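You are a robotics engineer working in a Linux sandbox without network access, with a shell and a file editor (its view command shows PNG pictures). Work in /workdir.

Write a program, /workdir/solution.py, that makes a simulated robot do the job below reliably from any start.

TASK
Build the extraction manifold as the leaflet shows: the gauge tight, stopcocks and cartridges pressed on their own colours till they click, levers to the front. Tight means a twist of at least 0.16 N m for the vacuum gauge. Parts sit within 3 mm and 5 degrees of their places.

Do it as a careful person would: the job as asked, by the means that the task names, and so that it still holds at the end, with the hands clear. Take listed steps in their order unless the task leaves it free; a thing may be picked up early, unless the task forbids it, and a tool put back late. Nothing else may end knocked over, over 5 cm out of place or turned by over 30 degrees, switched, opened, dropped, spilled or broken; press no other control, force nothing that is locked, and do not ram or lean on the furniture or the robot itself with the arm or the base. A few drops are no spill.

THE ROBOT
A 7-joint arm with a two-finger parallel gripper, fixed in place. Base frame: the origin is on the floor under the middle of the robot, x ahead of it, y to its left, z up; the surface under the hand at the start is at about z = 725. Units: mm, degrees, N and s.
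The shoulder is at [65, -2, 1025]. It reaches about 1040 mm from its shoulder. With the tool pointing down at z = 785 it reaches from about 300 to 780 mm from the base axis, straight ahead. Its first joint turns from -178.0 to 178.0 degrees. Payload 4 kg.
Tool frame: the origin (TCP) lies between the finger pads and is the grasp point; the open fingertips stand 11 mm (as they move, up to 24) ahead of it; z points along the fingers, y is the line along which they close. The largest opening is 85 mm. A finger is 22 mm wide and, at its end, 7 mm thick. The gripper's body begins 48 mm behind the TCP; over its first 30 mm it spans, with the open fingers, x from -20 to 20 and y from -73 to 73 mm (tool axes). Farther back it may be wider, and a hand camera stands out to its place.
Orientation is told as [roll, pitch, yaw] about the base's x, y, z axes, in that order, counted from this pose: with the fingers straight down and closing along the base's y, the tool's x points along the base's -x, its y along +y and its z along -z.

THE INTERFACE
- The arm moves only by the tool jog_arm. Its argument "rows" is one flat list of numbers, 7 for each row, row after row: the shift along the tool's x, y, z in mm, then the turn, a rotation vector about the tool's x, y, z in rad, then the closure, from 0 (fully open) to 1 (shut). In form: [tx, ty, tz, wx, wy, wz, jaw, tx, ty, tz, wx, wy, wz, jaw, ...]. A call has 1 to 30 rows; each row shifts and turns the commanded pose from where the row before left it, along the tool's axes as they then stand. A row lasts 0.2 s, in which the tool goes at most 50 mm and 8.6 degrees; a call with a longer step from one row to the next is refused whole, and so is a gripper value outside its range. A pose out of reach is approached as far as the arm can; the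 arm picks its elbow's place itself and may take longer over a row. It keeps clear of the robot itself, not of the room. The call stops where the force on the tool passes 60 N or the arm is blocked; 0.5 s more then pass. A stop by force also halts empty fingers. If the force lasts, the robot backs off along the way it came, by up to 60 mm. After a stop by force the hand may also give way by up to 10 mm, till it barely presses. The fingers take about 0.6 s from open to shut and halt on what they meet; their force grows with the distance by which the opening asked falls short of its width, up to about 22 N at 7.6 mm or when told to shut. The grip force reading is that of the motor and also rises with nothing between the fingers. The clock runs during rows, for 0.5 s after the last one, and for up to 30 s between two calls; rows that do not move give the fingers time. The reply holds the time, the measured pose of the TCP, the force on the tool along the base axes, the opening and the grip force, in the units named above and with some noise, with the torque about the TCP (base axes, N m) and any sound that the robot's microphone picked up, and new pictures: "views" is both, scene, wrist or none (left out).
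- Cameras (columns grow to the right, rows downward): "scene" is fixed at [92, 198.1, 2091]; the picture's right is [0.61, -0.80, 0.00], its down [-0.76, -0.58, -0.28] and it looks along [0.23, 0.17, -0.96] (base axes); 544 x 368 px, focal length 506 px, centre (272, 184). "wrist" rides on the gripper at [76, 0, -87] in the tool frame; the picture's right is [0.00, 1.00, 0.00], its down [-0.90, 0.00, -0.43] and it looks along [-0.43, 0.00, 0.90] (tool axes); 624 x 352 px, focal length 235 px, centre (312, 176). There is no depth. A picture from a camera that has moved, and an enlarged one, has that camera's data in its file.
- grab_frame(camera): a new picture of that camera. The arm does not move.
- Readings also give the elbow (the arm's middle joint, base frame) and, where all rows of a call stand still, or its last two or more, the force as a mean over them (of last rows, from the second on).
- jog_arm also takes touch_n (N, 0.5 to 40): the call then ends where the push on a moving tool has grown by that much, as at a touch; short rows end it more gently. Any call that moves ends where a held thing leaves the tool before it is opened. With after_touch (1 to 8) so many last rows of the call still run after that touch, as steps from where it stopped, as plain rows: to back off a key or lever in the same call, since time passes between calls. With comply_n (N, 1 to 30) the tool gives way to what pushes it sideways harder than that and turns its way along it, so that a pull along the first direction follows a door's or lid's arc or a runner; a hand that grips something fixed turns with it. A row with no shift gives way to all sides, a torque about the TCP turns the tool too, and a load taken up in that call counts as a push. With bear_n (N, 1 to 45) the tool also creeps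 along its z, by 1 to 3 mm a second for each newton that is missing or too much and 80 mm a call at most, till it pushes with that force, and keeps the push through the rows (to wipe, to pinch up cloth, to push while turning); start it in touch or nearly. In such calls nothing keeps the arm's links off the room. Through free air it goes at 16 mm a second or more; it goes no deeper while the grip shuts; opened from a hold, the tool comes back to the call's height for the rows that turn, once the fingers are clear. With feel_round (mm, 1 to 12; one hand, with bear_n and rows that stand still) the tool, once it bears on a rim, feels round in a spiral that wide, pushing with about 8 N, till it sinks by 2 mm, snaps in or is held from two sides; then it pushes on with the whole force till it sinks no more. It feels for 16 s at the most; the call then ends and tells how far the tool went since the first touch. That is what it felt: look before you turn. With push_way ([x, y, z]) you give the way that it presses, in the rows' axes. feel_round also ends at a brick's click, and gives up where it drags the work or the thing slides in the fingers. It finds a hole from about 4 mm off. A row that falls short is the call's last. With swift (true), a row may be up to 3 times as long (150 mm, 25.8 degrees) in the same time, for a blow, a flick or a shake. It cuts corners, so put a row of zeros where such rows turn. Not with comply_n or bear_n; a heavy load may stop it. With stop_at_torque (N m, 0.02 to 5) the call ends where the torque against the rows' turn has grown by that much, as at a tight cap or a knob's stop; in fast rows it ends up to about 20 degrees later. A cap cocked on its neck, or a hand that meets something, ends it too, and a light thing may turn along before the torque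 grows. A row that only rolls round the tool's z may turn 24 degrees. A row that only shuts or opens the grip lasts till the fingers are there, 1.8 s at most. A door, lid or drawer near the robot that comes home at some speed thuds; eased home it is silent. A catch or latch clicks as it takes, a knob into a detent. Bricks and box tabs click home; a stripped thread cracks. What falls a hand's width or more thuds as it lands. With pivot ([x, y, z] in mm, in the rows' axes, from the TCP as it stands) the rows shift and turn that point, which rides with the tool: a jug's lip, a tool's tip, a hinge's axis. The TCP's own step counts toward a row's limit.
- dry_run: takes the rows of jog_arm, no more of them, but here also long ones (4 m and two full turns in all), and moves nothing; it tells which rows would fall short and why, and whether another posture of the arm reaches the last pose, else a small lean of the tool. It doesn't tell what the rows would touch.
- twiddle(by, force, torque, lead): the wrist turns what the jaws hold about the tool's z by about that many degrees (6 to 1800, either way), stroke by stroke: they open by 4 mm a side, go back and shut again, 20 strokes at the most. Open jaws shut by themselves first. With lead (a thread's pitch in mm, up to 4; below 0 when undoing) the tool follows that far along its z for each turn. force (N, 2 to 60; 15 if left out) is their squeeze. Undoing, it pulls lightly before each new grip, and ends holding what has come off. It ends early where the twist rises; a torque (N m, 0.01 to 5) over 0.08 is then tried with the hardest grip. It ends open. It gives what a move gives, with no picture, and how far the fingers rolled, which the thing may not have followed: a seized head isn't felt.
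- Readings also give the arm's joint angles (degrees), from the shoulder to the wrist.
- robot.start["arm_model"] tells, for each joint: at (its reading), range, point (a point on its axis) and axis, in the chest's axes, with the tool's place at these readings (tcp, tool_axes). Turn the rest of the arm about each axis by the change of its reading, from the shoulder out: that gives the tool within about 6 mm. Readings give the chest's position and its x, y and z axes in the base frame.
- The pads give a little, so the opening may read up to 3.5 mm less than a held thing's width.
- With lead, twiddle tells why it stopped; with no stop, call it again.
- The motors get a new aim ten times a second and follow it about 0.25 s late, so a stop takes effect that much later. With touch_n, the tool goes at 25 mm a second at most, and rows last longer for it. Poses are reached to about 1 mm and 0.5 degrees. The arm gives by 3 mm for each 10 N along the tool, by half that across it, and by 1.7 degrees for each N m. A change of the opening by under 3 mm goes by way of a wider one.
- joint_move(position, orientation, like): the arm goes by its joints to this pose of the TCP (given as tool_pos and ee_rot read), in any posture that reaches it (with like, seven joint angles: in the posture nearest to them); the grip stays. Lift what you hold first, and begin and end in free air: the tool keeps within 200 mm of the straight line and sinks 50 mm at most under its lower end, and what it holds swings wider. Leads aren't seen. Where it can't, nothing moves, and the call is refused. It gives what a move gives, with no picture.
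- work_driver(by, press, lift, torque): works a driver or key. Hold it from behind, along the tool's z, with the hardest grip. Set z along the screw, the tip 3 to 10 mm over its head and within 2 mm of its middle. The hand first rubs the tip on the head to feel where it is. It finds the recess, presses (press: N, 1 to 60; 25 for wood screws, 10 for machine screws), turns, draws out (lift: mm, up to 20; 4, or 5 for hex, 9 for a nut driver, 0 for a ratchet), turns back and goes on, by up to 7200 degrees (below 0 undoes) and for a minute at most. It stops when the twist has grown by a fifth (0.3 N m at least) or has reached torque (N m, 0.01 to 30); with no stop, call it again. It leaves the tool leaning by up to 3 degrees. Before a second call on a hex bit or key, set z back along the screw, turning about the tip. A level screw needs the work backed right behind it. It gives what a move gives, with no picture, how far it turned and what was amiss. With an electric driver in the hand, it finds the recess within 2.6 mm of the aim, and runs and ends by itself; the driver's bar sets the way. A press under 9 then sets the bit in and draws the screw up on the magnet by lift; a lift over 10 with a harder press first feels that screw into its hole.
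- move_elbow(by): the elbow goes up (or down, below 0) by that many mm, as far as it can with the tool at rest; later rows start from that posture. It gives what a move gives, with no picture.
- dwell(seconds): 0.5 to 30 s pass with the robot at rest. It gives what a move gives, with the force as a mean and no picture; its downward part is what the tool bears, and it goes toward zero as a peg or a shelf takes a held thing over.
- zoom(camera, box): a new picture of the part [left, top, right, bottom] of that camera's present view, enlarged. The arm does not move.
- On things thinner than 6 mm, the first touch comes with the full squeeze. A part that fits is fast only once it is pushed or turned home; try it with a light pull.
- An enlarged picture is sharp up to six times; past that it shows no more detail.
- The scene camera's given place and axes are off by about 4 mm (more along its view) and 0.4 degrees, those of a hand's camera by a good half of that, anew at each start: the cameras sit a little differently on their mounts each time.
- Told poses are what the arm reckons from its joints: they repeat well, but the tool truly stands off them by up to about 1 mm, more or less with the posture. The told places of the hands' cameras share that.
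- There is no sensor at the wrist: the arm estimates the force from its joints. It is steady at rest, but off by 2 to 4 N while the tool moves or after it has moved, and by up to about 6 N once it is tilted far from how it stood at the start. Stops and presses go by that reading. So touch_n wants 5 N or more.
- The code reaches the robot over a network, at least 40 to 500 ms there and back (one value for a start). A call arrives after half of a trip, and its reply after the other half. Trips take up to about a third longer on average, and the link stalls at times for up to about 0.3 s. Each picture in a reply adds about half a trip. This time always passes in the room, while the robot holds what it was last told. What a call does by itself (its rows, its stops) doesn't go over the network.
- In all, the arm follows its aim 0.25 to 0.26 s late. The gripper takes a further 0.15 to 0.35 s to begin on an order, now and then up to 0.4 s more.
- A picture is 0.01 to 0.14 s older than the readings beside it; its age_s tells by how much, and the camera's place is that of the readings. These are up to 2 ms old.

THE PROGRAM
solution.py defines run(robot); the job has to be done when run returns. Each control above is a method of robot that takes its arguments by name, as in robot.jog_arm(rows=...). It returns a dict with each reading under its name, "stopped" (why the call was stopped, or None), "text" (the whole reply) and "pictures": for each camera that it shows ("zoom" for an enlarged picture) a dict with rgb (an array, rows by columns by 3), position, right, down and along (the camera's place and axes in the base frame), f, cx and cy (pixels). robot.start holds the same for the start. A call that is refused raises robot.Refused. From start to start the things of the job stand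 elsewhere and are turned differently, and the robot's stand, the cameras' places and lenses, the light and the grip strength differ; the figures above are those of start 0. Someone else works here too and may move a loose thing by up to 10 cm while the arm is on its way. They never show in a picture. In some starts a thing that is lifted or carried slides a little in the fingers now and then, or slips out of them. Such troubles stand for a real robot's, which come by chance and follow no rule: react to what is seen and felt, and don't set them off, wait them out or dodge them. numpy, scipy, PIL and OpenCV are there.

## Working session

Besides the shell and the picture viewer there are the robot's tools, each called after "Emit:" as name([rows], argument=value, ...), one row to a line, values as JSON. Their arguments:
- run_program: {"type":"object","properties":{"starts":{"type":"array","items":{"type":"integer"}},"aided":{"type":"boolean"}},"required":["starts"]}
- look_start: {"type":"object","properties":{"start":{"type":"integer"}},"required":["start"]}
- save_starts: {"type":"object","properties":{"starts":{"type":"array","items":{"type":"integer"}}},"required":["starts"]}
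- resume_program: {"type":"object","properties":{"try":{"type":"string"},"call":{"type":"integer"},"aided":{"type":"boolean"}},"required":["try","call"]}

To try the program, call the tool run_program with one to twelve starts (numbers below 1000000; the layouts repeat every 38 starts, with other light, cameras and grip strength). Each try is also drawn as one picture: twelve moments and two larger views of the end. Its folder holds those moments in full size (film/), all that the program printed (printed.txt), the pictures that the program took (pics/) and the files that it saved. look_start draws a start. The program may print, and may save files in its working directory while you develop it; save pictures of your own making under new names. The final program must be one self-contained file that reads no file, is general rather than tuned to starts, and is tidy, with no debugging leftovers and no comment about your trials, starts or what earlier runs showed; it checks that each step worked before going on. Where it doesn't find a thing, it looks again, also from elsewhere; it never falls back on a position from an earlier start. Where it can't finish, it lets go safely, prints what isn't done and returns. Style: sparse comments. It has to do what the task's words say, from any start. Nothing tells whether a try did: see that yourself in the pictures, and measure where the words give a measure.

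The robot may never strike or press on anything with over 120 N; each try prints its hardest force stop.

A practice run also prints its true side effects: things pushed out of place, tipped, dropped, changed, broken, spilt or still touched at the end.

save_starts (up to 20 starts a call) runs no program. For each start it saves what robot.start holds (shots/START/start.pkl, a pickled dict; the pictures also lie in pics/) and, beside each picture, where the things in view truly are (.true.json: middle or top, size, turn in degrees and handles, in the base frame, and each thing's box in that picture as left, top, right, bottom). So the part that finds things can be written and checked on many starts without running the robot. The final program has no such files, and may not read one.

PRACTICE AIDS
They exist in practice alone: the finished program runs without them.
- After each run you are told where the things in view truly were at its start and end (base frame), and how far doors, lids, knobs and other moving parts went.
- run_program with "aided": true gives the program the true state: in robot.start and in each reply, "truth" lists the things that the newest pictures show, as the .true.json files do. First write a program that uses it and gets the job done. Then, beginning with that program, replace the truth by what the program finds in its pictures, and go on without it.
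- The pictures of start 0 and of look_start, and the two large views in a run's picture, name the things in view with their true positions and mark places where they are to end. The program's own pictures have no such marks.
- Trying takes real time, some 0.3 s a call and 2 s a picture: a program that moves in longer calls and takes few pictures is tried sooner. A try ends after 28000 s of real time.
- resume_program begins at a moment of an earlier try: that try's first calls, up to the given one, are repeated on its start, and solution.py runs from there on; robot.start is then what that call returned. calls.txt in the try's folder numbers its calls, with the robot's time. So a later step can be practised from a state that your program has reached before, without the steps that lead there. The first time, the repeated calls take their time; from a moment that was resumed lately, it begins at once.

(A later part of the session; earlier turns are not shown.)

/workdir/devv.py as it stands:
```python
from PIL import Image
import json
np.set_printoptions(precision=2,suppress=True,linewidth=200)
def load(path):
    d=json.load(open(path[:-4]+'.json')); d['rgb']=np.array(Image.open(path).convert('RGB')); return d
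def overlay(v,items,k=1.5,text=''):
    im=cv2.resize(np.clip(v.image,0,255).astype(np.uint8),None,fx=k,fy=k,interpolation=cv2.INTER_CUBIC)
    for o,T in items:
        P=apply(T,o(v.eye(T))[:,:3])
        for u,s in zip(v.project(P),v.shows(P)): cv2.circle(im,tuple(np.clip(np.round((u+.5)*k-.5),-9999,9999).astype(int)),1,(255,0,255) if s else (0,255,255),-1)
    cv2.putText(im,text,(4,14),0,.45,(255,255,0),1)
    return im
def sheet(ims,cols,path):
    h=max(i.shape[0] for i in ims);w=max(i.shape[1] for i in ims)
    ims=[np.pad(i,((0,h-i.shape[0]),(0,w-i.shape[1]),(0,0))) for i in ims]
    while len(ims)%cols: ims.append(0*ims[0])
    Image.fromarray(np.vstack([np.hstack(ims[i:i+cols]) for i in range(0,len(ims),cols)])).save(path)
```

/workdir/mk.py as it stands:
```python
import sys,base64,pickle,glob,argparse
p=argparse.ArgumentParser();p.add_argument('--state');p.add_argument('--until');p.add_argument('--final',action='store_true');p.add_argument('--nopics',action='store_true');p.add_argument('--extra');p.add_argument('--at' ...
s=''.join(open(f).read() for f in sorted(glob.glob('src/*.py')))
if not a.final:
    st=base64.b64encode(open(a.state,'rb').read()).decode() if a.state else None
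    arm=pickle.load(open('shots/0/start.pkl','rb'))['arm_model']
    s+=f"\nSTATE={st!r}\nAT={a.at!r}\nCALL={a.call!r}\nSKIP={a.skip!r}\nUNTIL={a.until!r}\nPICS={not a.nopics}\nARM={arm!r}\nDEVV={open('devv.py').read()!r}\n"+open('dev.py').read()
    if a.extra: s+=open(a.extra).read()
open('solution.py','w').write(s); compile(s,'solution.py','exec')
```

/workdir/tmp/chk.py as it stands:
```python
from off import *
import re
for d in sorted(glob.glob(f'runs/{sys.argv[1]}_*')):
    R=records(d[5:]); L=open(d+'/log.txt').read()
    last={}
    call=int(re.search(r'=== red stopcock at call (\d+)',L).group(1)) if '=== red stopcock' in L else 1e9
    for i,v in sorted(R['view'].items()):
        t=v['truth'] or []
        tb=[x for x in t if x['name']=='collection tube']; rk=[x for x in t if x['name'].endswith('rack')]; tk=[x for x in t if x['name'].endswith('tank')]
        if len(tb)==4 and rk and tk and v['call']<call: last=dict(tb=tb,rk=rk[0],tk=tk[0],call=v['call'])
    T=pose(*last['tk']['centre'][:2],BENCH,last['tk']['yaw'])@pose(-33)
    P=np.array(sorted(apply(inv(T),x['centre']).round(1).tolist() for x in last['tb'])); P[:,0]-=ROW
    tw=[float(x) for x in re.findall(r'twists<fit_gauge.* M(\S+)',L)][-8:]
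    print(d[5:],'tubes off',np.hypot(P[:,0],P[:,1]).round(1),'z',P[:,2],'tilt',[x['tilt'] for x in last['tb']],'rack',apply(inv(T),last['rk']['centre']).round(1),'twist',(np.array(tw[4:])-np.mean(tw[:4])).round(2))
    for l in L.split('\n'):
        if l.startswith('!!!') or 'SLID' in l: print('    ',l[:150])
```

```bash
cd /workdir && python3 mk.py --final; ./py tmp/chk.py 047 | cut -c1-170
```

```text
047_start685 tubes off [1.7 0.9 0.9 1.6] z [50. 50. 50. 50.] tilt [0, 0, 0, 0] rack [-0.2 -1.3 48. ] twist [0.24 0.14 0.4  0.52]
     HOLD tube 1 SLID [-0.2 0.1 -1.8 0. 0.7 0. ] tilt 0.9 err [-0.3 0.8 -0.1] yaw 179.9 true tilt 1
     HOLD yellow cartridge SLID [0.1 0.3 -1.3 0. -0.4 0. ] tilt 0.1 err [0.5 0.3 1. ] yaw -0.5 true tilt 1
047_start686 tubes off [1.6 1.8 2.  1.2] z [50. 50. 50. 50.] tilt [0, 0, 0, 0] rack [ 0.8 -1.2 48. ] twist [0.44 0.43 0.2  0.42]
047_start688 tubes off [2.  2.5 1.5 1.9] z [50. 50. 50. 50.] tilt [0, 0, 0, 0] rack [-1.7 -1.  48. ] twist [0.33 0.43 0.28 0.44]
047_start689 tubes off [1.7 1.6 0.7 1.3] z [50. 50. 50. 50.] tilt [0, 0, 0, 0] rack [ 0.3  1.4 48. ] twist [0.17 0.16 0.21 0.36]
047_start691 tubes off [1.  0.7 0.4 0.4] z [50. 50. 50. 50.] tilt [0, 0, 0, 0] rack [-0.2  0.6 48. ] twist [0.09 0.19 0.18 0.43]
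047_start692 tubes off [0.9 1.4 1.3 0.7] z [50. 50. 50. 50.] tilt [0, 0, 0, 0] rack [-0.2 -1.  48. ] twist [0.42 0.79 0.75 0.6 ]
     HOLD rack SLID [0.1 0.3 2.7 0. -0.3 0. ] tilt 0.3 err [-0.6 0.5 0.7] yaw 0.2 true tilt 0
     !!! lid ('it is out of reach',) choose<pick<fetch<fit_lid TRUTH [([271.0, 800.0, 739.0], -11.0, 0, [725.0, 753.0])]
     !!! lid ('it is out of reach',) choose<pick<fetch<fit_lid TRUTH [([269.0, 768.0, 739.0], 7.0, 0, [725.0, 753.0])]
     !!! lid ('it is out of reach',) choose<pick<fetch<fit_lid TRUTH [([276.0, 737.0, 739.0], 25.0, 0, [725.0, 753.0])]
047_start694 tubes off [0.5 1.4 1.7 1.1] z [50. 50. 50. 50.] tilt [0, 0, 0, 0] rack [-0.2 -0.5 48. ] twist [0.24 0.18 0.14 0.39]
047_start695 tubes off [1.3 1.9 2.1 1.9] z [50. 50. 50. 50.] tilt [0, 0, 0, 0] rack [ 0.8 -1.1 48. ] twist [0.3  0.06 0.34 0.32]
     !!! lid ('it is out of reach',) choose<pick<fetch<fit_lid TRUTH [([762.0, 504.0, 739.0], -53.0, 0, [725.0, 753.0])]
     !!! lid ('it is out of reach',) choose<pick<fetch<fit_lid TRUTH [([739.0, 481.0, 739.0], -36.0, 0, [725.0, 753.0])]
     !!! lid ('it is out of reach',) choose<pick<fetch<fit_lid TRUTH [([723.0, 453.0, 739.0], -18.0, 0, [725.0, 753.0])]
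047_start697 tubes off [1.5 1.7 1.6 1.8] z [50. 50. 50. 50.] tilt [0, 0, 0, 0] rack [-0.5 -0.8 48. ] twist [0.27 0.7  0.67 0.58]
     HOLD rack SLID [0.1 0. 3.4 0. -0.3 0. ] tilt 0.2 err [1.4 -0.4 0.4] yaw -0.5 true tilt 0
     HOLD blue stopcock SLID [-0.2 -0.3 -1.7 0. 0.9 0. ] tilt 1.0 err [1.7 0.3 0.8] yaw -11.4 true tilt 1
     HOLD blue cartridge SLID [-0.1 0.1 -2. 0. 0.3 0. ] tilt 0.4 err [1.6 0.5 0.9] yaw -6.5 true tilt 1
047_start698 tubes off [0.9 0.5 0.8 0.6] z [50. 50. 50. 50.] tilt [0, 0, 0, 0] rack [-0.3 -1.  48. ] twist [0.22 0.66 0.52 0.38]
047_start700 tubes off [0.8 1.1 1.4 0.9] z [50. 50. 50. 50.] tilt [0, 0, 0, 0] rack [-0.1 -1.2 48. ] twist [0.14 0.23 0.21 0.26]
047_start701 tubes off [0.9 1.5 2.2 1.7] z [50. 50. 50. 50.] tilt [0, 0, 0, 0] rack [ 0.4 -1.2 48. ] twist [0.5  0.45 0.26 0.42]
     HOLD rack SLID [0.1 0.2 2.6 0. -0.3 0. ] tilt 0.4 err [-0.5 -0.1 0.2] yaw 179.7 true tilt 0
     HOLD tube 3 SLID [0.1 -0.1 -2.6 0. 0.3 0. ] tilt 0.5 err [-0.2 -0.2 0.3] yaw 179.8 true tilt 1
     !!! lid ('it is out of reach',) choose<pick<fetch<fit_lid TRUTH [([745.0, 522.0, 739.0], -39.0, 0, [725.0, 753.0])]
     !!! lid ('it is out of reach',) choose<pick<fetch<fit_lid TRUTH [([728.0, 496.0, 739.0], -21.0, 0, [725.0, 753.0])]
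     !!! lid ('it is out of reach',) choose<pick<fetch<fit_lid TRUTH [([720.0, 465.0, 739.0], -4.0, 0, [725.0, 753.0])]
```

```bash
cd /workdir && ls && wc -l solution.py && ls runs | tail -20 && cp solution.py tmp/final_cur.py && python3 mk.py --final && cmp solution.py tmp/final_cur.py && echo same
```

```text
base.py
dev.py
devv.py
ed.py
fm.py
geo.py
lg.sh
mk.py
mont.py
near.sh
off.py
pics
pm.py
pr.sh
py
rs.sh
runs
shots
solution.py
src
start0
tmp
1903 solution.py
043_start35
043_start36
043_start37
043_start646
044_start34
044_start35
046_start34
046_start35
047_start685
047_start686
047_start688
047_start689
047_start691
047_start692
047_start694
047_start695
047_start697
047_start698
047_start700
047_start701
same
```

```bash
cd /workdir && sed -n 1,700p solution.py
```

```text
"""Builds the extraction manifold: gauge, rack, tubes, lid, stopcocks, cartridges.

Lengths are in mm and angles in degrees. A pose is a 4 x 4 matrix; a part's own frame
has its origin in the middle of its underside, with z up.
"""
import copy
import itertools
from contextlib import suppress
from functools import cached_property, partial

import cv2
import numpy as np
from scipy.optimize import least_squares
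from scipy.spatial import Delaunay
from scipy.spatial.transform import Rotation

BENCH = 725.0
ROW = (-63.0, -21.0, 21.0, 63.0)
PORTS = dict(zip(("red", "yellow", "green", "blue"), ROW))


class Trouble(Exception):
    """A step did not work out."""


# ---------------------------------------------------------------- geometry

def pose(x=0.0, y=0.0, z=0.0, yaw=0.0):
    c, s = np.cos(np.radians(yaw)), np.sin(np.radians(yaw))
    return np.array([[c, -s, 0, x], [s, c, 0, y], [0, 0, 1, z], [0, 0, 0, 1]], float)


def nudge(v):
    """The pose, or poses, for a shift and a rotation vector."""
    v = np.array(v, float)
    T = np.zeros(v.shape[:-1] + (4, 4))
    T[..., :3, :3] = Rotation.from_rotvec(v[..., 3:], degrees=True).as_matrix()
    T[..., :3, 3] = v[..., :3]
    T[..., 3, 3] = 1
    return T


def difference(A, B):
    """The nudge that takes A to B, in A's axes."""
    D = inv(A) @ B
    return np.r_[D[:3, 3], Rotation.from_matrix(D[:3, :3]).as_rotvec(degrees=True)]


def inv(T):
    return np.linalg.inv(T)


def apply(T, points):
    return np.asarray(points, float) @ T[:3, :3].T + T[:3, 3]


def raised(T, by):
    return pose(z=by) @ T


def bearing(v):
    return np.degrees(np.arctan2(v[1], v[0]))


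def yaw_of(T):
    return bearing(T[:2, 0])


def tilt_of(T):
    return np.degrees(np.arccos(np.clip(T[2, 2], -1, 1)))


def wrap(angle):
    return (angle + 180) % 360 - 180


def unit(v):
    return v / (np.linalg.norm(v, axis=-1, keepdims=True) + 1e-12)


def behind(eye, points, low, high):
    """Which points a box hides from the eye."""
    way = points - eye + 1e-9
    a, b = (np.array(low) - eye) / way, (np.array(high) - eye) / way
    enter, leave = np.minimum(a, b).max(-1), np.maximum(a, b).min(-1)
    return (enter < leave) & (leave > 0) & (enter < 0.99)


# ---------------------------------------------------------------- outlines
# An outline has a row for each edge point: its place, its direction, and the mix of
# red, green and blue that is higher on its left side. It depends on where the eye is.

LIGHT = np.full(3, 1 / 3)
DARK = -LIGHT
CREAM = np.array([0.9, 0.4, -0.5])
TEAL = np.array([-1.6, 1.3, 0.3])
GLASS = 2.5 * TEAL + 0.5 * DARK
EITHER = np.zeros(3)
HUES = {"red": np.array([1, -0.8, -0.2]), "yellow": np.array([0.4, 0.6, -1]),
        "green": np.array([-0.8, 1, -0.2]), "blue": np.array([-0.6, -0.4, 1])}
ABOVE = np.array([0.0, 1.0, 1e4])


def line(a, b, mix, n):
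    a, b = np.array(a, float), np.array(b, float)
    t = (np.arange(n)[:, None] + 0.5) / n
    return np.hstack([a + t * (b - a), np.tile(np.r_[unit(b - a), mix], (n, 1))])


def rectangle(x, y, z, a, b, mix, gap=6.0):
    corners = np.array([(x - a, y - b, z), (x + a, y - b, z), (x + a, y + b, z), (x - a, y + b, z)])
    return np.vstack([line(p, q, mix, max(3, int(np.linalg.norm(q - p) / gap)))
                      for p, q in zip(corners, np.roll(corners, -1, 0))])


def arc(x, y, z, r, mix, n=16, middle=0.0, half=np.pi):
    t = middle + half * ((np.arange(n) + 0.5) * 2 / n - 1)
    return np.c_[x + r * np.cos(t), y + r * np.sin(t), z + 0 * t,
                 -np.sin(t), np.cos(t), 0 * t, np.tile(mix, (n, 1))]


def barrel(eye, r, low, high, mix, band=False, n=12):
    """The contour of a cylinder, or of a band round one."""
    near = np.arctan2(eye[1], eye[0])
    half = np.arccos(min(0.99, r / (np.hypot(*eye[:2]) + 1e-6)))
    left, right = (r * np.array([np.cos(a), np.sin(a)]) for a in (near + half, near - half))
    edges = [line([*left, low], [*left, high], mix, n), line([*right, high], [*right, low], mix, n)]
    for z, sign in ((low, 1), (high, -1)):
        if band or sign * (eye[2] - z) > 0:
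            edges.append(arc(0, 0, z, r, sign * mix, n, near, half))
        else:
            edges.append(arc(0, 0, z, r, -sign * mix, n, near + np.pi, np.pi - half))
    return np.vstack(edges)


def unhidden(eye, edges, *boxes):
    edges = np.vstack(edges)
    for low, high in boxes:
        edges = edges[~behind(eye, edges[:, :3], low, high)]
    return edges


def tank_outline(eye):
    plate = rectangle(33, 0, 3, 133, 44, DARK)
    return unhidden(eye, [rectangle(0, 0, 93, 96, 40, TEAL), rectangle(0, 0, 93, 90, 34, -TEAL),
                          plate[plate[:, 0] > 100], rectangle(146, 0, 41.6, 15.8, 15.8, LIGHT)],
                    ((126, -20, 3), (166, 20, 41)))


def rack_outline(eye):
    base = rectangle(0, 0, 7.9, 89.6, 33.3, DARK)
    base[np.cross(base[:, 3:6], eye - base[:, :3])[:, 2] < 0, 2] = 3.5
    return unhidden(eye, [base, rack_deck_outline(eye)], ((-86, -15, 9), (86, 15, 36.5)), ((-8, -5, 38), (8, 5, 71)))


def rack_deck_outline(eye):
    holes = [arc(x, 0, 36.75, 8.65, DARK if eye is ABOVE else EITHER) for x in ROW]
    return unhidden(eye, [rectangle(0, 0, 37.5, 86, 14.75, EITHER)] + holes, ((-8, -5, 38), (8, 5, 71)))


def row_of_holes(eye, z, r):
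    return np.vstack([arc(x, 0, z, r, DARK, 8, np.arctan2(eye[1], eye[0] - x), np.pi if eye is ABOVE else 1.4)
                      for x in ROW])


def stand_outline(eye):
    top = unhidden(eye, [rectangle(0, 0, 26, 83.8, 21.9, CREAM, 4)], *[((x - 8, -8, 27), (x + 8, 8, 71)) for x in ROW])
    return np.vstack([top, row_of_holes(eye, 26, 8.8)])


def lid_outline(eye):
    edges = [rectangle(0, 0, 13.7, 97.7, 41.8, CREAM, 12)]
    for colour, x in PORTS.items():
        hue = HUES[colour]
        edges += [arc(x, 0, 28, 10.9, hue, 24), arc(x, 0, 28, 4.3, -hue, 8),
                  rectangle(x, -27.5, 14, 13.9, 8.4, hue)]
    return unhidden(eye, edges, ((-84, -13, 14), (84, 13, 27.5)))


def tray_outline(eye):
    top = unhidden(eye, [rectangle(0, 4, 28, 83.8, 69.8, CREAM)], ((-20, 34, 33), (20, 74, 51)))
    return np.vstack([top, row_of_holes(eye, 28, 9)])


def above(outline, z):
    def upper(eye):
        rows = outline(eye)
        return rows[rows[:, 2] > z]
    return upper


def level_edges(outline):
    def level(eye):
        rows = outline(eye)
        return rows[np.abs(rows[:, 5]) < 0.5]
    return level


def carried(outline, T):
    """The outline of a thing that lies at T in another frame."""
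    def moved(eye):
        rows = outline(apply(inv(T), eye))
        return np.c_[apply(T, rows[:, :3]), rows[:, 3:6] @ T[:3, :3].T, rows[:, 6:]]
    return moved


def gauge_outline(eye):
    return np.vstack([arc(0, 0, 32.2, 18.05, LIGHT, 48), arc(0, 0, 32.6, 1.8, DARK, 8),
                      barrel(eye, 19.9, 17.4, 31.1, DARK)])


def tube_outline(eye):
    near = np.arctan2(eye[1], eye[0])
    label = [arc(0, 0, z, 8.15, mix, 12, near + side, 1.2)
             for z, side, mix in ((44, 0, EITHER), (58, 0, EITHER), (44, np.pi, EITHER), (58, np.pi, DARK))]
    rim = [arc(0, 0, 66, 6.8, DARK, 24), arc(0, 0, 66, 8, LIGHT, 24)]
    return np.vstack(rim + [barrel(eye, 8, 0.7, 66, EITHER)[:36]] + label)


def stopcock_outline(colour):
    def outline(eye):
        return unhidden(eye, [barrel(eye, 6.5, 8, 34, HUES[colour])[:36], arc(0, 0, 34, 3.75, DARK),
                              arc(0, 0, 32.7, 2.5, DARK), arc(0, 0, 34, 6.45, EITHER, 24)],
                        ((-2, -16, 12), (2, -11, 30)), ((-4, -12, 15), (4, -6.6, 23)))
    return outline


def cartridge_outline(colour):
    def outline(eye):
        band = unhidden(eye, [barrel(eye, 7.6, 29, 62, HUES[colour], True, 16)[:48]], ((-9, -9, 68), (9, 9, 70)))
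        return np.vstack([band, arc(0, 0, 70, 6.37, DARK, 24), arc(0, 0, 70, 9.5, EITHER, 16)])
    return outline


# The outlines above are of upright things. These hold from every side, for parts that have fallen.

def gauge_shape(eye):
    edges, side = [barrel(eye, 19.9, 17.4, 31.5, DARK)], np.hypot(*eye[:2])
    if eye[2] > 32 + 0.3 * side:
        edges += [arc(0, 0, 32.2, 18.05, LIGHT, 24), arc(0, 0, 32.6, 1.8, DARK, 12)]
    if eye[2] < 0.3 * side:
        edges += [barrel(eye, 8.6, 10.3, 17.4, HUES["yellow"], n=9)]
    if abs(eye[2]) < 0.7 * side:
        edges += [barrel(eye, 4.8, 0, 10, HUES["yellow"], n=6)[:18]]
    return np.vstack(edges)


def tube_shape(eye):
    near, side = np.arctan2(eye[1], eye[0]), np.hypot(*eye[:2])
    if eye[2] > 33 + side:
        label = [arc(0, 0, z, 8.15, 3 * mix, 10, near, 1.1) for z, mix in ((44, LIGHT), (58, DARK))]
        rim = [arc(0, 0, 66, 6.75, 3 * DARK, 20), arc(0, 0, 66, 8.1, 3 * LIGHT, 12)]
        return np.vstack([barrel(eye, 8, 0.2, 44, GLASS + DARK, n=9)[:27]] + label + rim)
    body = barrel(eye, 8, 0.2, 44, GLASS)[:36]
    if eye[2] < -side:
        return np.vstack([body, barrel(eye, 8.15, 44, 58, 2 * LIGHT, True, 8)[16:]])
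    mouth = barrel(eye, 8, 58, 66, GLASS)
    return np.vstack([body, barrel(eye, 8.15, 44, 58, -GLASS, True)[24:], mouth[:24:4], mouth[36:]])


def stopcock_shape(colour):
    def shape(eye):
        if abs(eye[2]) < 1.2 * np.hypot(*eye[:2]):
            end = barrel(eye, 2.1, 0.3, 8, HUES[colour], n=5)[:15]
        else:
            end = arc(0, 0, 34, 3.75, DARK, 12) if eye[2] > 0 else arc(0, 0, 2, 2.1, EITHER, 6)
        return np.vstack([barrel(eye, 6.5, 8, 34, HUES[colour]), end])
    return shape


def lever_shape(eye):
    bar = carried(lambda eye: barrel(eye, 2.2, 11, 31, LIGHT), pose(0, -13.5))(eye)
    return unhidden(eye, [bar[:24], bar[24::3]], ((-5.5, -5.5, 8), (5.5, 5.5, 34)))


def cartridge_shape(colour):
    def shape(eye):
        body = [barrel(eye, 7.6, 29, 63.8, HUES[colour], True), barrel(eye, 7.3, 12, 29, EITHER, n=8)[:16],
                barrel(eye, 2, 0.3, 8, EITHER, n=3)[:9]]
        top = arc(0, 0, 70, 6.37, DARK) if eye[2] > np.hypot(*eye[:2]) else barrel(eye, 9.5, 68.5, 70, EITHER, n=8)[24:]
        return np.vstack([unhidden(eye, body, ((-8, -8, 68), (8, 8, 70)), ((-6, -6, 12), (6, 6, 28))), top])
    return shape


# ---------------------------------------------------------------- pictures

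ROUGHLY = (4, 2.5, 1.5, 1.5)


def white_balance(rgb):
    pixels = rgb.reshape(-1, 3).astype(np.float32) + 1
    level = pixels.mean(1)
    usable = (level >= np.median(level)) & (pixels.max(1) < 250)
    if usable.sum() < 100:
        return np.ones(3, np.float32)
    return 1 / np.median(pixels[usable] / level[usable, None], axis=0)


def sample(image, pixels, how=cv2.INTER_LINEAR):
    return cv2.remap(image, pixels.astype(np.float32), None, how, borderMode=cv2.BORDER_REPLICATE)


def slopes(image, mix, blur, floor):
    """The direction in which a mix of colours grows; it fades out where the slope is weak."""
    level = cv2.GaussianBlur(image.mean(2), (0, 0), 3 * blur) + 15
    plane = cv2.GaussianBlur(image @ np.float32(mix if np.any(mix) else LIGHT), (0, 0), blur)
    g = np.dstack([cv2.Sobel(plane, -1, 1, 0), cv2.Sobel(plane, -1, 0, 1)]) * (blur / 8 / level[..., None])
    return g / np.sqrt((g * g).sum(2, keepdims=True) + floor ** 2)


class View:
    """A picture with its camera. Boxes in `blinds` hide what is behind them, those in `linkage` only where black."""

    def __init__(self, picture, gains):
        self.told = np.eye(4)
        axes = np.array([picture["right"], picture["down"], picture["along"]], float).T
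        self.told[:3, :3] = Rotation.from_matrix(axes).as_matrix()
        self.told[:3, 3] = picture["position"]
        self.T = self.told
        self.f = picture["f"]
        self.centre = np.array([picture["cx"], picture["cy"]]) - 0.5
        self.image = cv2.GaussianBlur(np.float32(picture["rgb"]) * np.float32(gains), (0, 0), 0.7)
        self.size = np.array(self.image.shape[1::-1])
        self.blinds, self.linkage = [], []

    def project(self, points):
        q = (points - self.T[:3, 3]) @ self.T[:3, :3]
        return self.f * q[..., :2] / np.maximum(q[..., 2:], 1) + self.centre

    def on_plane(self, pixels, z):
        q = (np.asarray(pixels, float) - self.centre) / self.f
        rays = q @ self.T[:3, :2].T + self.T[:3, 2]
        return self.T[:3, 3] + rays * (z - self.T[2, 3]) / np.minimum(rays[..., 2:], -0.05)

    def eye(self, T):
        return apply(inv(T), self.T[:3, 3])

    def scale(self, point):
        """Pixels to the mm."""
        return self.f / max(30.0, (point - self.T[:3, 3]) @ self.T[:3, 2])

    def shows(self, points):
        pixels = self.project(points)
        seen = ((pixels > 3) & (pixels < self.size - 4)).all(-1)
        for T, low, high in self.blinds:
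            seen &= ~behind(self.eye(T), apply(inv(T), points), low, high)
        for T, low, high in self.linkage:
            x, y = np.moveaxis(np.clip(pixels, 0, self.size - 1).astype(int), -1, 0)
            seen &= ~(behind(self.eye(T), apply(inv(T), points), low, high) & self.black[y, x])
        return seen

    @cached_property
    def black(self):
        level = self.image.max(2)
        return cv2.erode(level, np.ones((9, 9))) < 0.3 * np.percentile(level, 85)

    def colours(self, points):
        return sample(self.image, self.project(points)[None])[0]

    def plan(self, corner, shape, step, z):
        """The picture as it falls on a level plane, and where it has something to show."""
        y, x = np.mgrid[:shape[0], :shape[1]] * step
        points = np.dstack([x + corner[0], y + corner[1], 0 * x + z])
        blur = 0.4 * step * self.scale(points[shape[0] // 2, shape[1] // 2])
        return sample(cv2.GaussianBlur(self.image, (0, 0), min(blur, 6)), self.project(points)), self.shows(points)

    def normals(self, points, ways):
        pixels = self.project(points)
        along = unit(self.project(points + 0.1 * ways) - pixels)
        return pixels, along, along[..., ::-1] * [1, -1]


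class Edges:
    """The edges that a picture has within `reach` mm of an outline."""
    scale = span = 1.0

    def __init__(self, view, outline, T, reach):
        rows = outline(view.eye(T))
        self.view, self.count = view, len(rows)
        rows = rows[view.shows(apply(T, rows[:, :3]))]
        points, ways = apply(T, rows[:, :3]), rows[:, 3:6] @ T[:3, :3].T
        pixels, along, left = view.normals(points, ways)
        self.found, shift = np.zeros(len(rows), bool), np.zeros(len(rows))
        if len(rows) >= 6:
            self.scale = view.scale(points.mean(0))
            self.span = max(2.5, reach * self.scale)
            self.found, shift = self.nearest(pixels, along, left, rows[:, None, 6:])
        self.points, self.left = rows[self.found, :3], left[self.found]
        self.pixels = (pixels + shift[:, None] * left)[self.found]
        self.fixes = unit(np.cross(ways, points - view.T[:3, 3])[:, :2])

    def nearest(self, pixels, along, left, mix):
        """Which points have an edge, and how many pixels to their left it lies."""
        offsets = np.arange(-np.ceil(self.span) - 1, np.ceil(self.span) + 1.1, 0.5)
        across = pixels[:, None] + offsets[:, None] * left[:, None]
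        profile = np.mean([sample(self.view.image, across + k * along[:, None], cv2.INTER_CUBIC)
                           for k in (-2, -1, 0, 1, 2)], 0)
        rise = (profile[:, 4:] - profile[:, :-4]) / (profile.mean((1, 2), keepdims=True) + 15)
        offsets = offsets[2:-2]
        rise = np.where(mix.any(2), (rise * mix).sum(2), np.abs(rise.mean(2)))
        before, at, after = rise[:, :-2], rise[:, 1:-1], rise[:, 2:]
        peak = (at >= before) & (at > after) & (at > 0.025)
        merit = peak * np.sqrt(np.abs(at)) * np.exp(-0.7 * (offsets[1:-1] / self.span) ** 2)
        i, j = np.arange(len(pixels)), merit.argmax(1)
        bend = np.maximum((2 * at - before - after)[i, j], 1e-9)
        return peak[i, j], offsets[j + 1] + 0.25 * (after - before)[i, j] / bend

    def misses(self, T):
        return ((self.view.project(apply(T, self.points)) - self.pixels) * self.left).sum(1)

    def matched(self, T, close):
        return np.abs(self.misses(T)) < max(1.0, close * self.scale)

    def share(self, T, close):
        """Each point fixes the thing in one level direction. This is the matching share in the worst one."""
        matched = self.fixes[self.found][self.matched(T, close)]
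        shares = np.linalg.eigvals(np.linalg.solve(self.fixes.T @ self.fixes + 1.5 * np.eye(2), matched.T @ matched))
        return max(0.0, shares.real.min()) * min(1.0, len(self.fixes) / (0.4 * self.count))


def search(view, outline, z, low, high, step=3.0, yaws=range(0, 360, 4), count=4, apart=2):
    """The likeliest upright poses of a thing standing at height z between two corners."""
    rows = outline(ABOVE)
    rows = rows[::1 + len(rows) // 130]
    pad = int(np.linalg.norm(rows[:, :2], axis=1).max() / step) + 2
    w, h = (np.subtract(high, low) / step).astype(int) + 1
    plans, fields = {}, {}
    keys = [(2 * round(row[2] / 2), *row[6:]) for row in rows]
    for key in set(keys):
        if key[0] not in plans:
            plans[key[0]] = view.plan(np.subtract(low, pad * step), (h + 2 * pad, w + 2 * pad), step, z + key[0])
        image, seen = plans[key[0]]
        fields[key] = cv2.split(slopes(image, key[1:], 0.9, 0.015) * seen[..., None])
    best, best_yaw = np.full((h, w), -1, np.float32), np.zeros((h, w))
    for yaw in yaws:
        turn = pose(yaw=yaw)[:2, :2]
        places = np.round(rows[:, :2] @ turn.T / step).astype(int) + pad
        lefts = np.c_[-rows[:, 4], rows[:, 3]] @ turn.T / len(rows)
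        total = np.zeros((h, w), np.float32)
        for key, (x, y), left in zip(keys, places, lefts):
            if any(key[1:]):
                for field, share in zip(fields[key], left):
                    cv2.scaleAdd(field[y:y + h, x:x + w], share, total, total)
        best_yaw[total > best] = yaw
        best = np.maximum(best, total)
    found = []
    for _ in range(count):
        y, x = np.unravel_index(best.argmax(), best.shape)
        found.append(pose(low[0] + x * step, low[1] + y * step, z, best_yaw[y, x]))
        cv2.circle(best, (int(x), int(y)), apart, -1, -1)
    return found


def best_of(view, outline, poses, grain):
    """The pose, of many about `grain` mm apart, whose outline suits the picture best."""
    middle = poses[len(poses) // 2]
    rows = outline(view.eye(middle))
    blur = max(1.0, 0.6 * grain * view.scale(apply(middle, rows[:, :3].mean(0))))
    score = np.zeros(len(poses))
    turns = poses[:, :3, :3].transpose(0, 2, 1)
    for mix in np.unique(rows[:, 6:], axis=0):
        part = rows[(rows[:, 6:] == mix).all(1)]
        pixels, _, left = view.normals(part[:, :3] @ turns + poses[:, None, :3, 3], part[:, 3:6] @ turns)
        agree = (sample(slopes(view.image, mix, blur, 0.02), pixels) * left).sum(2) ** 3
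        agree *= ((pixels > 0) & (pixels < view.size)).all(2)
        score += (agree if mix.any() else 0.6 * np.abs(agree)).sum(1)
    return poses[score.argmax()]


def fit(view, outline, T, slack, reaches=(4, 2.5, 1.5, 0.8), second=None):
    """Lays an outline on the edges of a picture, or of two. `slack` is how far each of the pose's six
    numbers may be off. Gives the pose and the share of edges that match, in the direction where fewest do."""
    views = [view, second] if second else [view]
    prior, slack = T, np.maximum(slack, 1e-3)
    probes = nudge(0.01 * np.eye(6))
    for reach in reaches:
        edges = [Edges(view, outline, T, reach) for view in views]
        if any(len(e.points) < 6 for e in edges):
            return T, 0.0
        for width in (0.6, 0.4, 0.25, 0.18, 0.18):
            H, pull = np.diag(slack ** -2.0), difference(prior, T) / slack ** 2
            for e in edges:
                miss = e.misses(T)
                J = np.stack([(e.misses(T @ probe) - miss) / 0.01 for probe in probes], 1)
                weight = 1 / (1 + (miss / width / e.span) ** 2) ** 2
                H, pull = H + J.T @ (weight[:, None] * J), pull + J.T @ (weight * miss)
            T = T @ nudge(-np.linalg.solve(H, pull))
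    return T, min(e.share(T, max(0.25, 0.45 * reach)) for e in edges)


def facing(view, point):
    """A frame at a point, with its z towards the camera."""
    way = view.T[:3, 3] - point
    return pose(*point, bearing(way)) @ nudge([0, 0, 0, 0, np.degrees(np.arccos(unit(way)[2])), 0])


def spot(view, shape, point, radius, count=1):
    """Likely poses, with their shares, of a round thing that lies in any way with its middle near a point."""
    frame, level = facing(view, point), copy.copy(view)
    level.T, level.linkage = inv(frame) @ view.T, []
    level.blinds = [(inv(frame) @ T, low, high) for T, low, high in view.blinds]
    found = []
    for tilt in (8, 18, 30, 45, 65, 90, 120, 145, 165):
        lie = nudge([0, 0, 0, 0, tilt, 0])
        flat = carried(shape, lie)(ABOVE) * [1, 1, 0, 1, 1, 0, 1, 1, 1]
        flat[:, 3:6] = unit(flat[:, 3:6])
        for yaws in (range(0, 180, 10), range(180, 360, 10)):
            for T in search(level, lambda eye: flat, 0, (-radius, -radius), (radius, radius), 1.5, yaws, count, 15):
                T, share = fit(view, carried(shape, lie), frame @ T, (4, 4, 6, 0, 10, 10), ROUGHLY)
                found.append((T @ lie, np.sqrt(share * contrast(view, shape, T @ lie))))
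    return sorted(found, key=lambda f: -f[1])


def triangulate(first, second, shape, T):
    """Fixes a round thing, spotted at T in one picture, with a second picture."""
    T = T @ pose(yaw=bearing(first.eye(T)))
    ray = unit(first.T[:3, 3] - T[:3, 3])
    poses = [pose(*depth * ray) @ T @ nudge([0, 0, 0, 0, tilt, 0])
             for depth in range(-24, 25, 2) for tilt in range(-30, 31, 6)]
    T, share = fit(first, shape, best_of(second, shape, np.array(poses), 2), (5, 5, 5, 10, 10, 0), ROUGHLY, second)
    return T, np.sqrt(share * min(contrast(view, shape, T) for view in (first, second)))


def matches(view, outline, T):
    """How many points of an outline lie near edges."""
    return Edges(view, outline, T, 1.5).matched(T, 0.6).sum()


def agreement(view, outline, T, close=0.25):
    """The share of an outline that lies on edges."""
    edges = Edges(view, outline, T, 2 * close)
    return edges.matched(T, close).sum() / max(len(edges.fixes), 30)


def contrast(view, outline, T):
    """How clearly the colours on the two sides of an outline differ the right way, up to 1."""
    rows = outline(view.eye(T))
    rows = rows[rows[:, 6:].any(1)]
    if not len(rows):
        return 0.0
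    points = apply(T, rows[:, :3])
    pixels, along, left = view.normals(points, rows[:, 3:6] @ T[:3, :3].T)
    steps = view.scale(T[:3, 3]) * np.array([a * along + b * left for a in (-1, 0, 1) for b in (0.9, 1.6)])
    inner, outer = (sample(view.image, pixels + side * steps).mean(0) for side in (1, -1))
    rise = ((inner - outer) * rows[:, 6:]).sum(1) / (np.maximum(inner, outer).mean(1) + 15)
    seen = view.shows(points)
    return max(0.0, np.tanh(rise[seen] / 0.15).sum() / max(seen.sum(), 0.7 * len(rows)))


def find_lever(view, T, span):
    """A stopcock's pose, turned to where a bar as wide as its lever stands out from both sides."""
    crest = [(-11.4, z) for z in (26, 27.5, 29)] + [(y, 30.7) for y in (-12.3, -13.1, -13.9, -14.7)]
    points = [(x + dx, y, z) for y, z in crest for x in (-2, -1, 1, 2) for dx in (-0.3, 0, 0.3)]
    turns = np.arange(-span, span + 0.1, 0.25)
    seen = np.array([view.colours(apply(T @ pose(yaw=turn), points)) for turn in turns])
    a, b, c, d = np.log(seen.reshape(len(turns), -1, 4, 3, 3).mean(3) + 15).transpose(2, 0, 1, 3)
    score = np.sqrt(np.maximum(0, ((b - a) * (c - d)).sum(2))).sum(1)
    weight = np.maximum(1e-9, score - 0.6 * score.max()) * (np.abs(turns - turns[score.argmax()]) < 4)
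    return T @ pose(yaw=np.average(turns, weights=weight))


def calibrate(views, poses, outline):
    """The hand camera's true seat, and a thing's pose on the bench, from where it appears in several views."""
    T = pose(*np.mean(poses, 0)[:2, 3], BENCH, yaw_of(poses[0]))
    x = np.zeros(10)
    slack = np.array([3, 3, 3, 0.3, 0.3, 0.3, 20, 20, 0.3, 5])

    def place(x):
        for view in views:
            view.T = view.told @ nudge(x[:6])
        return T @ pose(*x[6:])

    seen = [Edges(view, outline, fit(view, outline, at, (4, 4, 4, 0.5, 0.5, 2), (2, 1.2, 0.8))[0], 0.8)
            for view, at in zip(views, poses)]

    def misses(x):
        at = place(x)
        return np.concatenate([edges.misses(at) for edges in seen])

    weight = 1.0
    for width in (3, 1.5, 1, 1):
        x = least_squares(lambda x: np.r_[0.4 * weight * misses(x), x / slack], x).x
        weight = 1 / (1 + (misses(x) / width) ** 2)
    return nudge(x[:6]), place(x), np.median(np.abs(misses(x)))


# ---------------------------------------------------------------- the arm

def fingertip(opening):
    """How far the fingertips stand ahead of the TCP."""
    return np.sqrt(57.5 ** 2 - (opening / 2 - 5.5) ** 2) - 33


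def hand(point, heading, lean=0.0):
    """A tool pose. The camera is on the side `heading`, towards which the fingers lean."""
    return pose(*point, heading) @ nudge([0, 0, 0, 0, -lean, 0]) @ nudge([0, 0, 0, 180, 0, 0])


def heading_of(tool):
    return bearing(tool[:2, 1]) + 90


def between(A, B, share):
    return A @ nudge(share * difference(A, B))


class Slipped(Trouble):
    """The held part has left the fingers."""


class Arm:
    def __init__(self, robot):
        self.robot = robot
        self.jaw = 0.0
        self.holding = False
        self.clicked = False
        self.read(robot.start)
        self.aim = self.now
        model = robot.start["arm_model"]
        points = np.array(model["point"]) + robot.start["chest position"]
        self.shoulder = np.r_[points[0, :2], points[1, 2]]
        self.upper = np.linalg.norm(points[3] - points[1])
        self.fore = np.linalg.norm(points[5] - points[3])
        self.length = np.linalg.norm(np.subtract(model["tcp"], model["point"][5]))

    def read(self, reply):
        self.now = pose(*reply["tool_pos"])
        self.now[:3, :3] = Rotation.from_euler("xyz", reply["ee_rot"], degrees=True).as_matrix() * [-1, 1, -1]
        self.width = reply["gripper_width"]
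        self.force = np.array(reply.get("mean force", reply["force"]))
        self.moment = np.array(reply["moment"])
        self.joints = reply["joint angles"]
        self.stopped = reply["stopped"]
        heard = "".join(line for line in reply["text"].splitlines() if line.startswith("heard"))
        self.clicked |= "snap" in heard or "click" in heard

    def call(self, control, **arguments):
        try:
            self.read(getattr(self.robot, control)(**arguments))
        except self.robot.Refused as refusal:
            raise Trouble(f"the arm refused a move: {refusal}") from None

    def wrist(self, tool):
        return tool[:3, 3] - self.length * tool[:3, 2] - self.shoulder

    def forearm(self, tool):
        """Its direction, with the elbow up."""
        wrist = self.wrist(tool)
        far = np.linalg.norm(wrist)
        bend = np.arccos(np.clip((far ** 2 + self.fore ** 2 - self.upper ** 2) / (2 * far * self.fore), -1, 1))
        rise = np.arcsin(wrist[2] / far) - bend
        return np.r_[np.cos(rise) * unit(wrist[:2]), np.sin(rise)]

    def wind(self, tool):
        """About the last joint's angle: 0 with the camera on the side away from the shoulder."""
        hinge = np.cross(self.forearm(tool), tool[:3, 2])
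        x, y, _ = hinge @ tool[:3, :3] * np.sign(np.cross(self.wrist(tool), hinge)[2])
        return np.degrees(np.arctan2(x, -y))

    def spare(self, tool):
        """About how much reach is left at a pose; below 0 it can't be taken."""
        far = np.linalg.norm(self.wrist(tool))
        fold = np.degrees(np.arccos(np.clip(self.forearm(tool) @ tool[:3, 2], -1, 1)))
        return min(self.upper + self.fore - 2 - far, far - 280, 4 * (114 - fold))

    def strain(self, tool):
        """How awkward a pose is; infinite where it can't be taken, or only with the wrist bent backward."""
        spare, wind = self.spare(tool), abs(self.wind(tool))
        forward = np.cross(unit(self.wrist(tool) * [1, 1, 0]), np.cross(self.forearm(tool), tool[:3, 2]))[2]
        if spare < 0 or wind > 162 + 2.6 * np.sqrt(spare) or forward < 0.1:
            return np.inf
        return max(0.0, 18 - spare) ** 2 / 12 + max(0.0, wind - 130) ** 2 / 150 + 40 * max(0.0, 0.3 - forward)

    def reachable(self, tool, spare=8.0):
        """The pose, leaning outward as far as it takes to reach it."""
        axis = np.cross(unit(np.r_[self.wrist(tool)[:2], 0]), [0, 0, 1])
        for lean in range(60):
            leant = tool @ nudge(np.r_[0, 0, 0, lean * axis @ tool[:3, :3]])
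            if self.spare(leant) >= spare:
                return leant
        return tool

    def follow(self, path, rest=2, **options):
        """Runs through poses, one to a row. Tells whether it got to the end."""
        path = list(path) + [path[-1]] * rest
        for first in range(0, len(path), 30):
            rows = []
            for T in path[first:first + 30]:
                step = difference(self.aim, T)
                rows += [*step[:3], *np.radians(step[3:]), self.jaw]
                self.aim = T
            self.call("jog_arm", rows=[round(float(x), 6) for x in rows], **options)
            miss = difference(self.aim, self.now)
            short = bool(self.stopped) or np.linalg.norm(miss[:3]) > 6 or np.linalg.norm(miss[3:]) > 2.5
            if "row's line" in (self.stopped or ""):
                self.aim = raised(self.aim, self.now[2, 3] - self.aim[2, 3])
            elif short or "feel_round" in options:
                self.aim = self.now
            if self.holding and (self.width < 3 or "left" in (self.stopped or "")):
                self.holding = False
```

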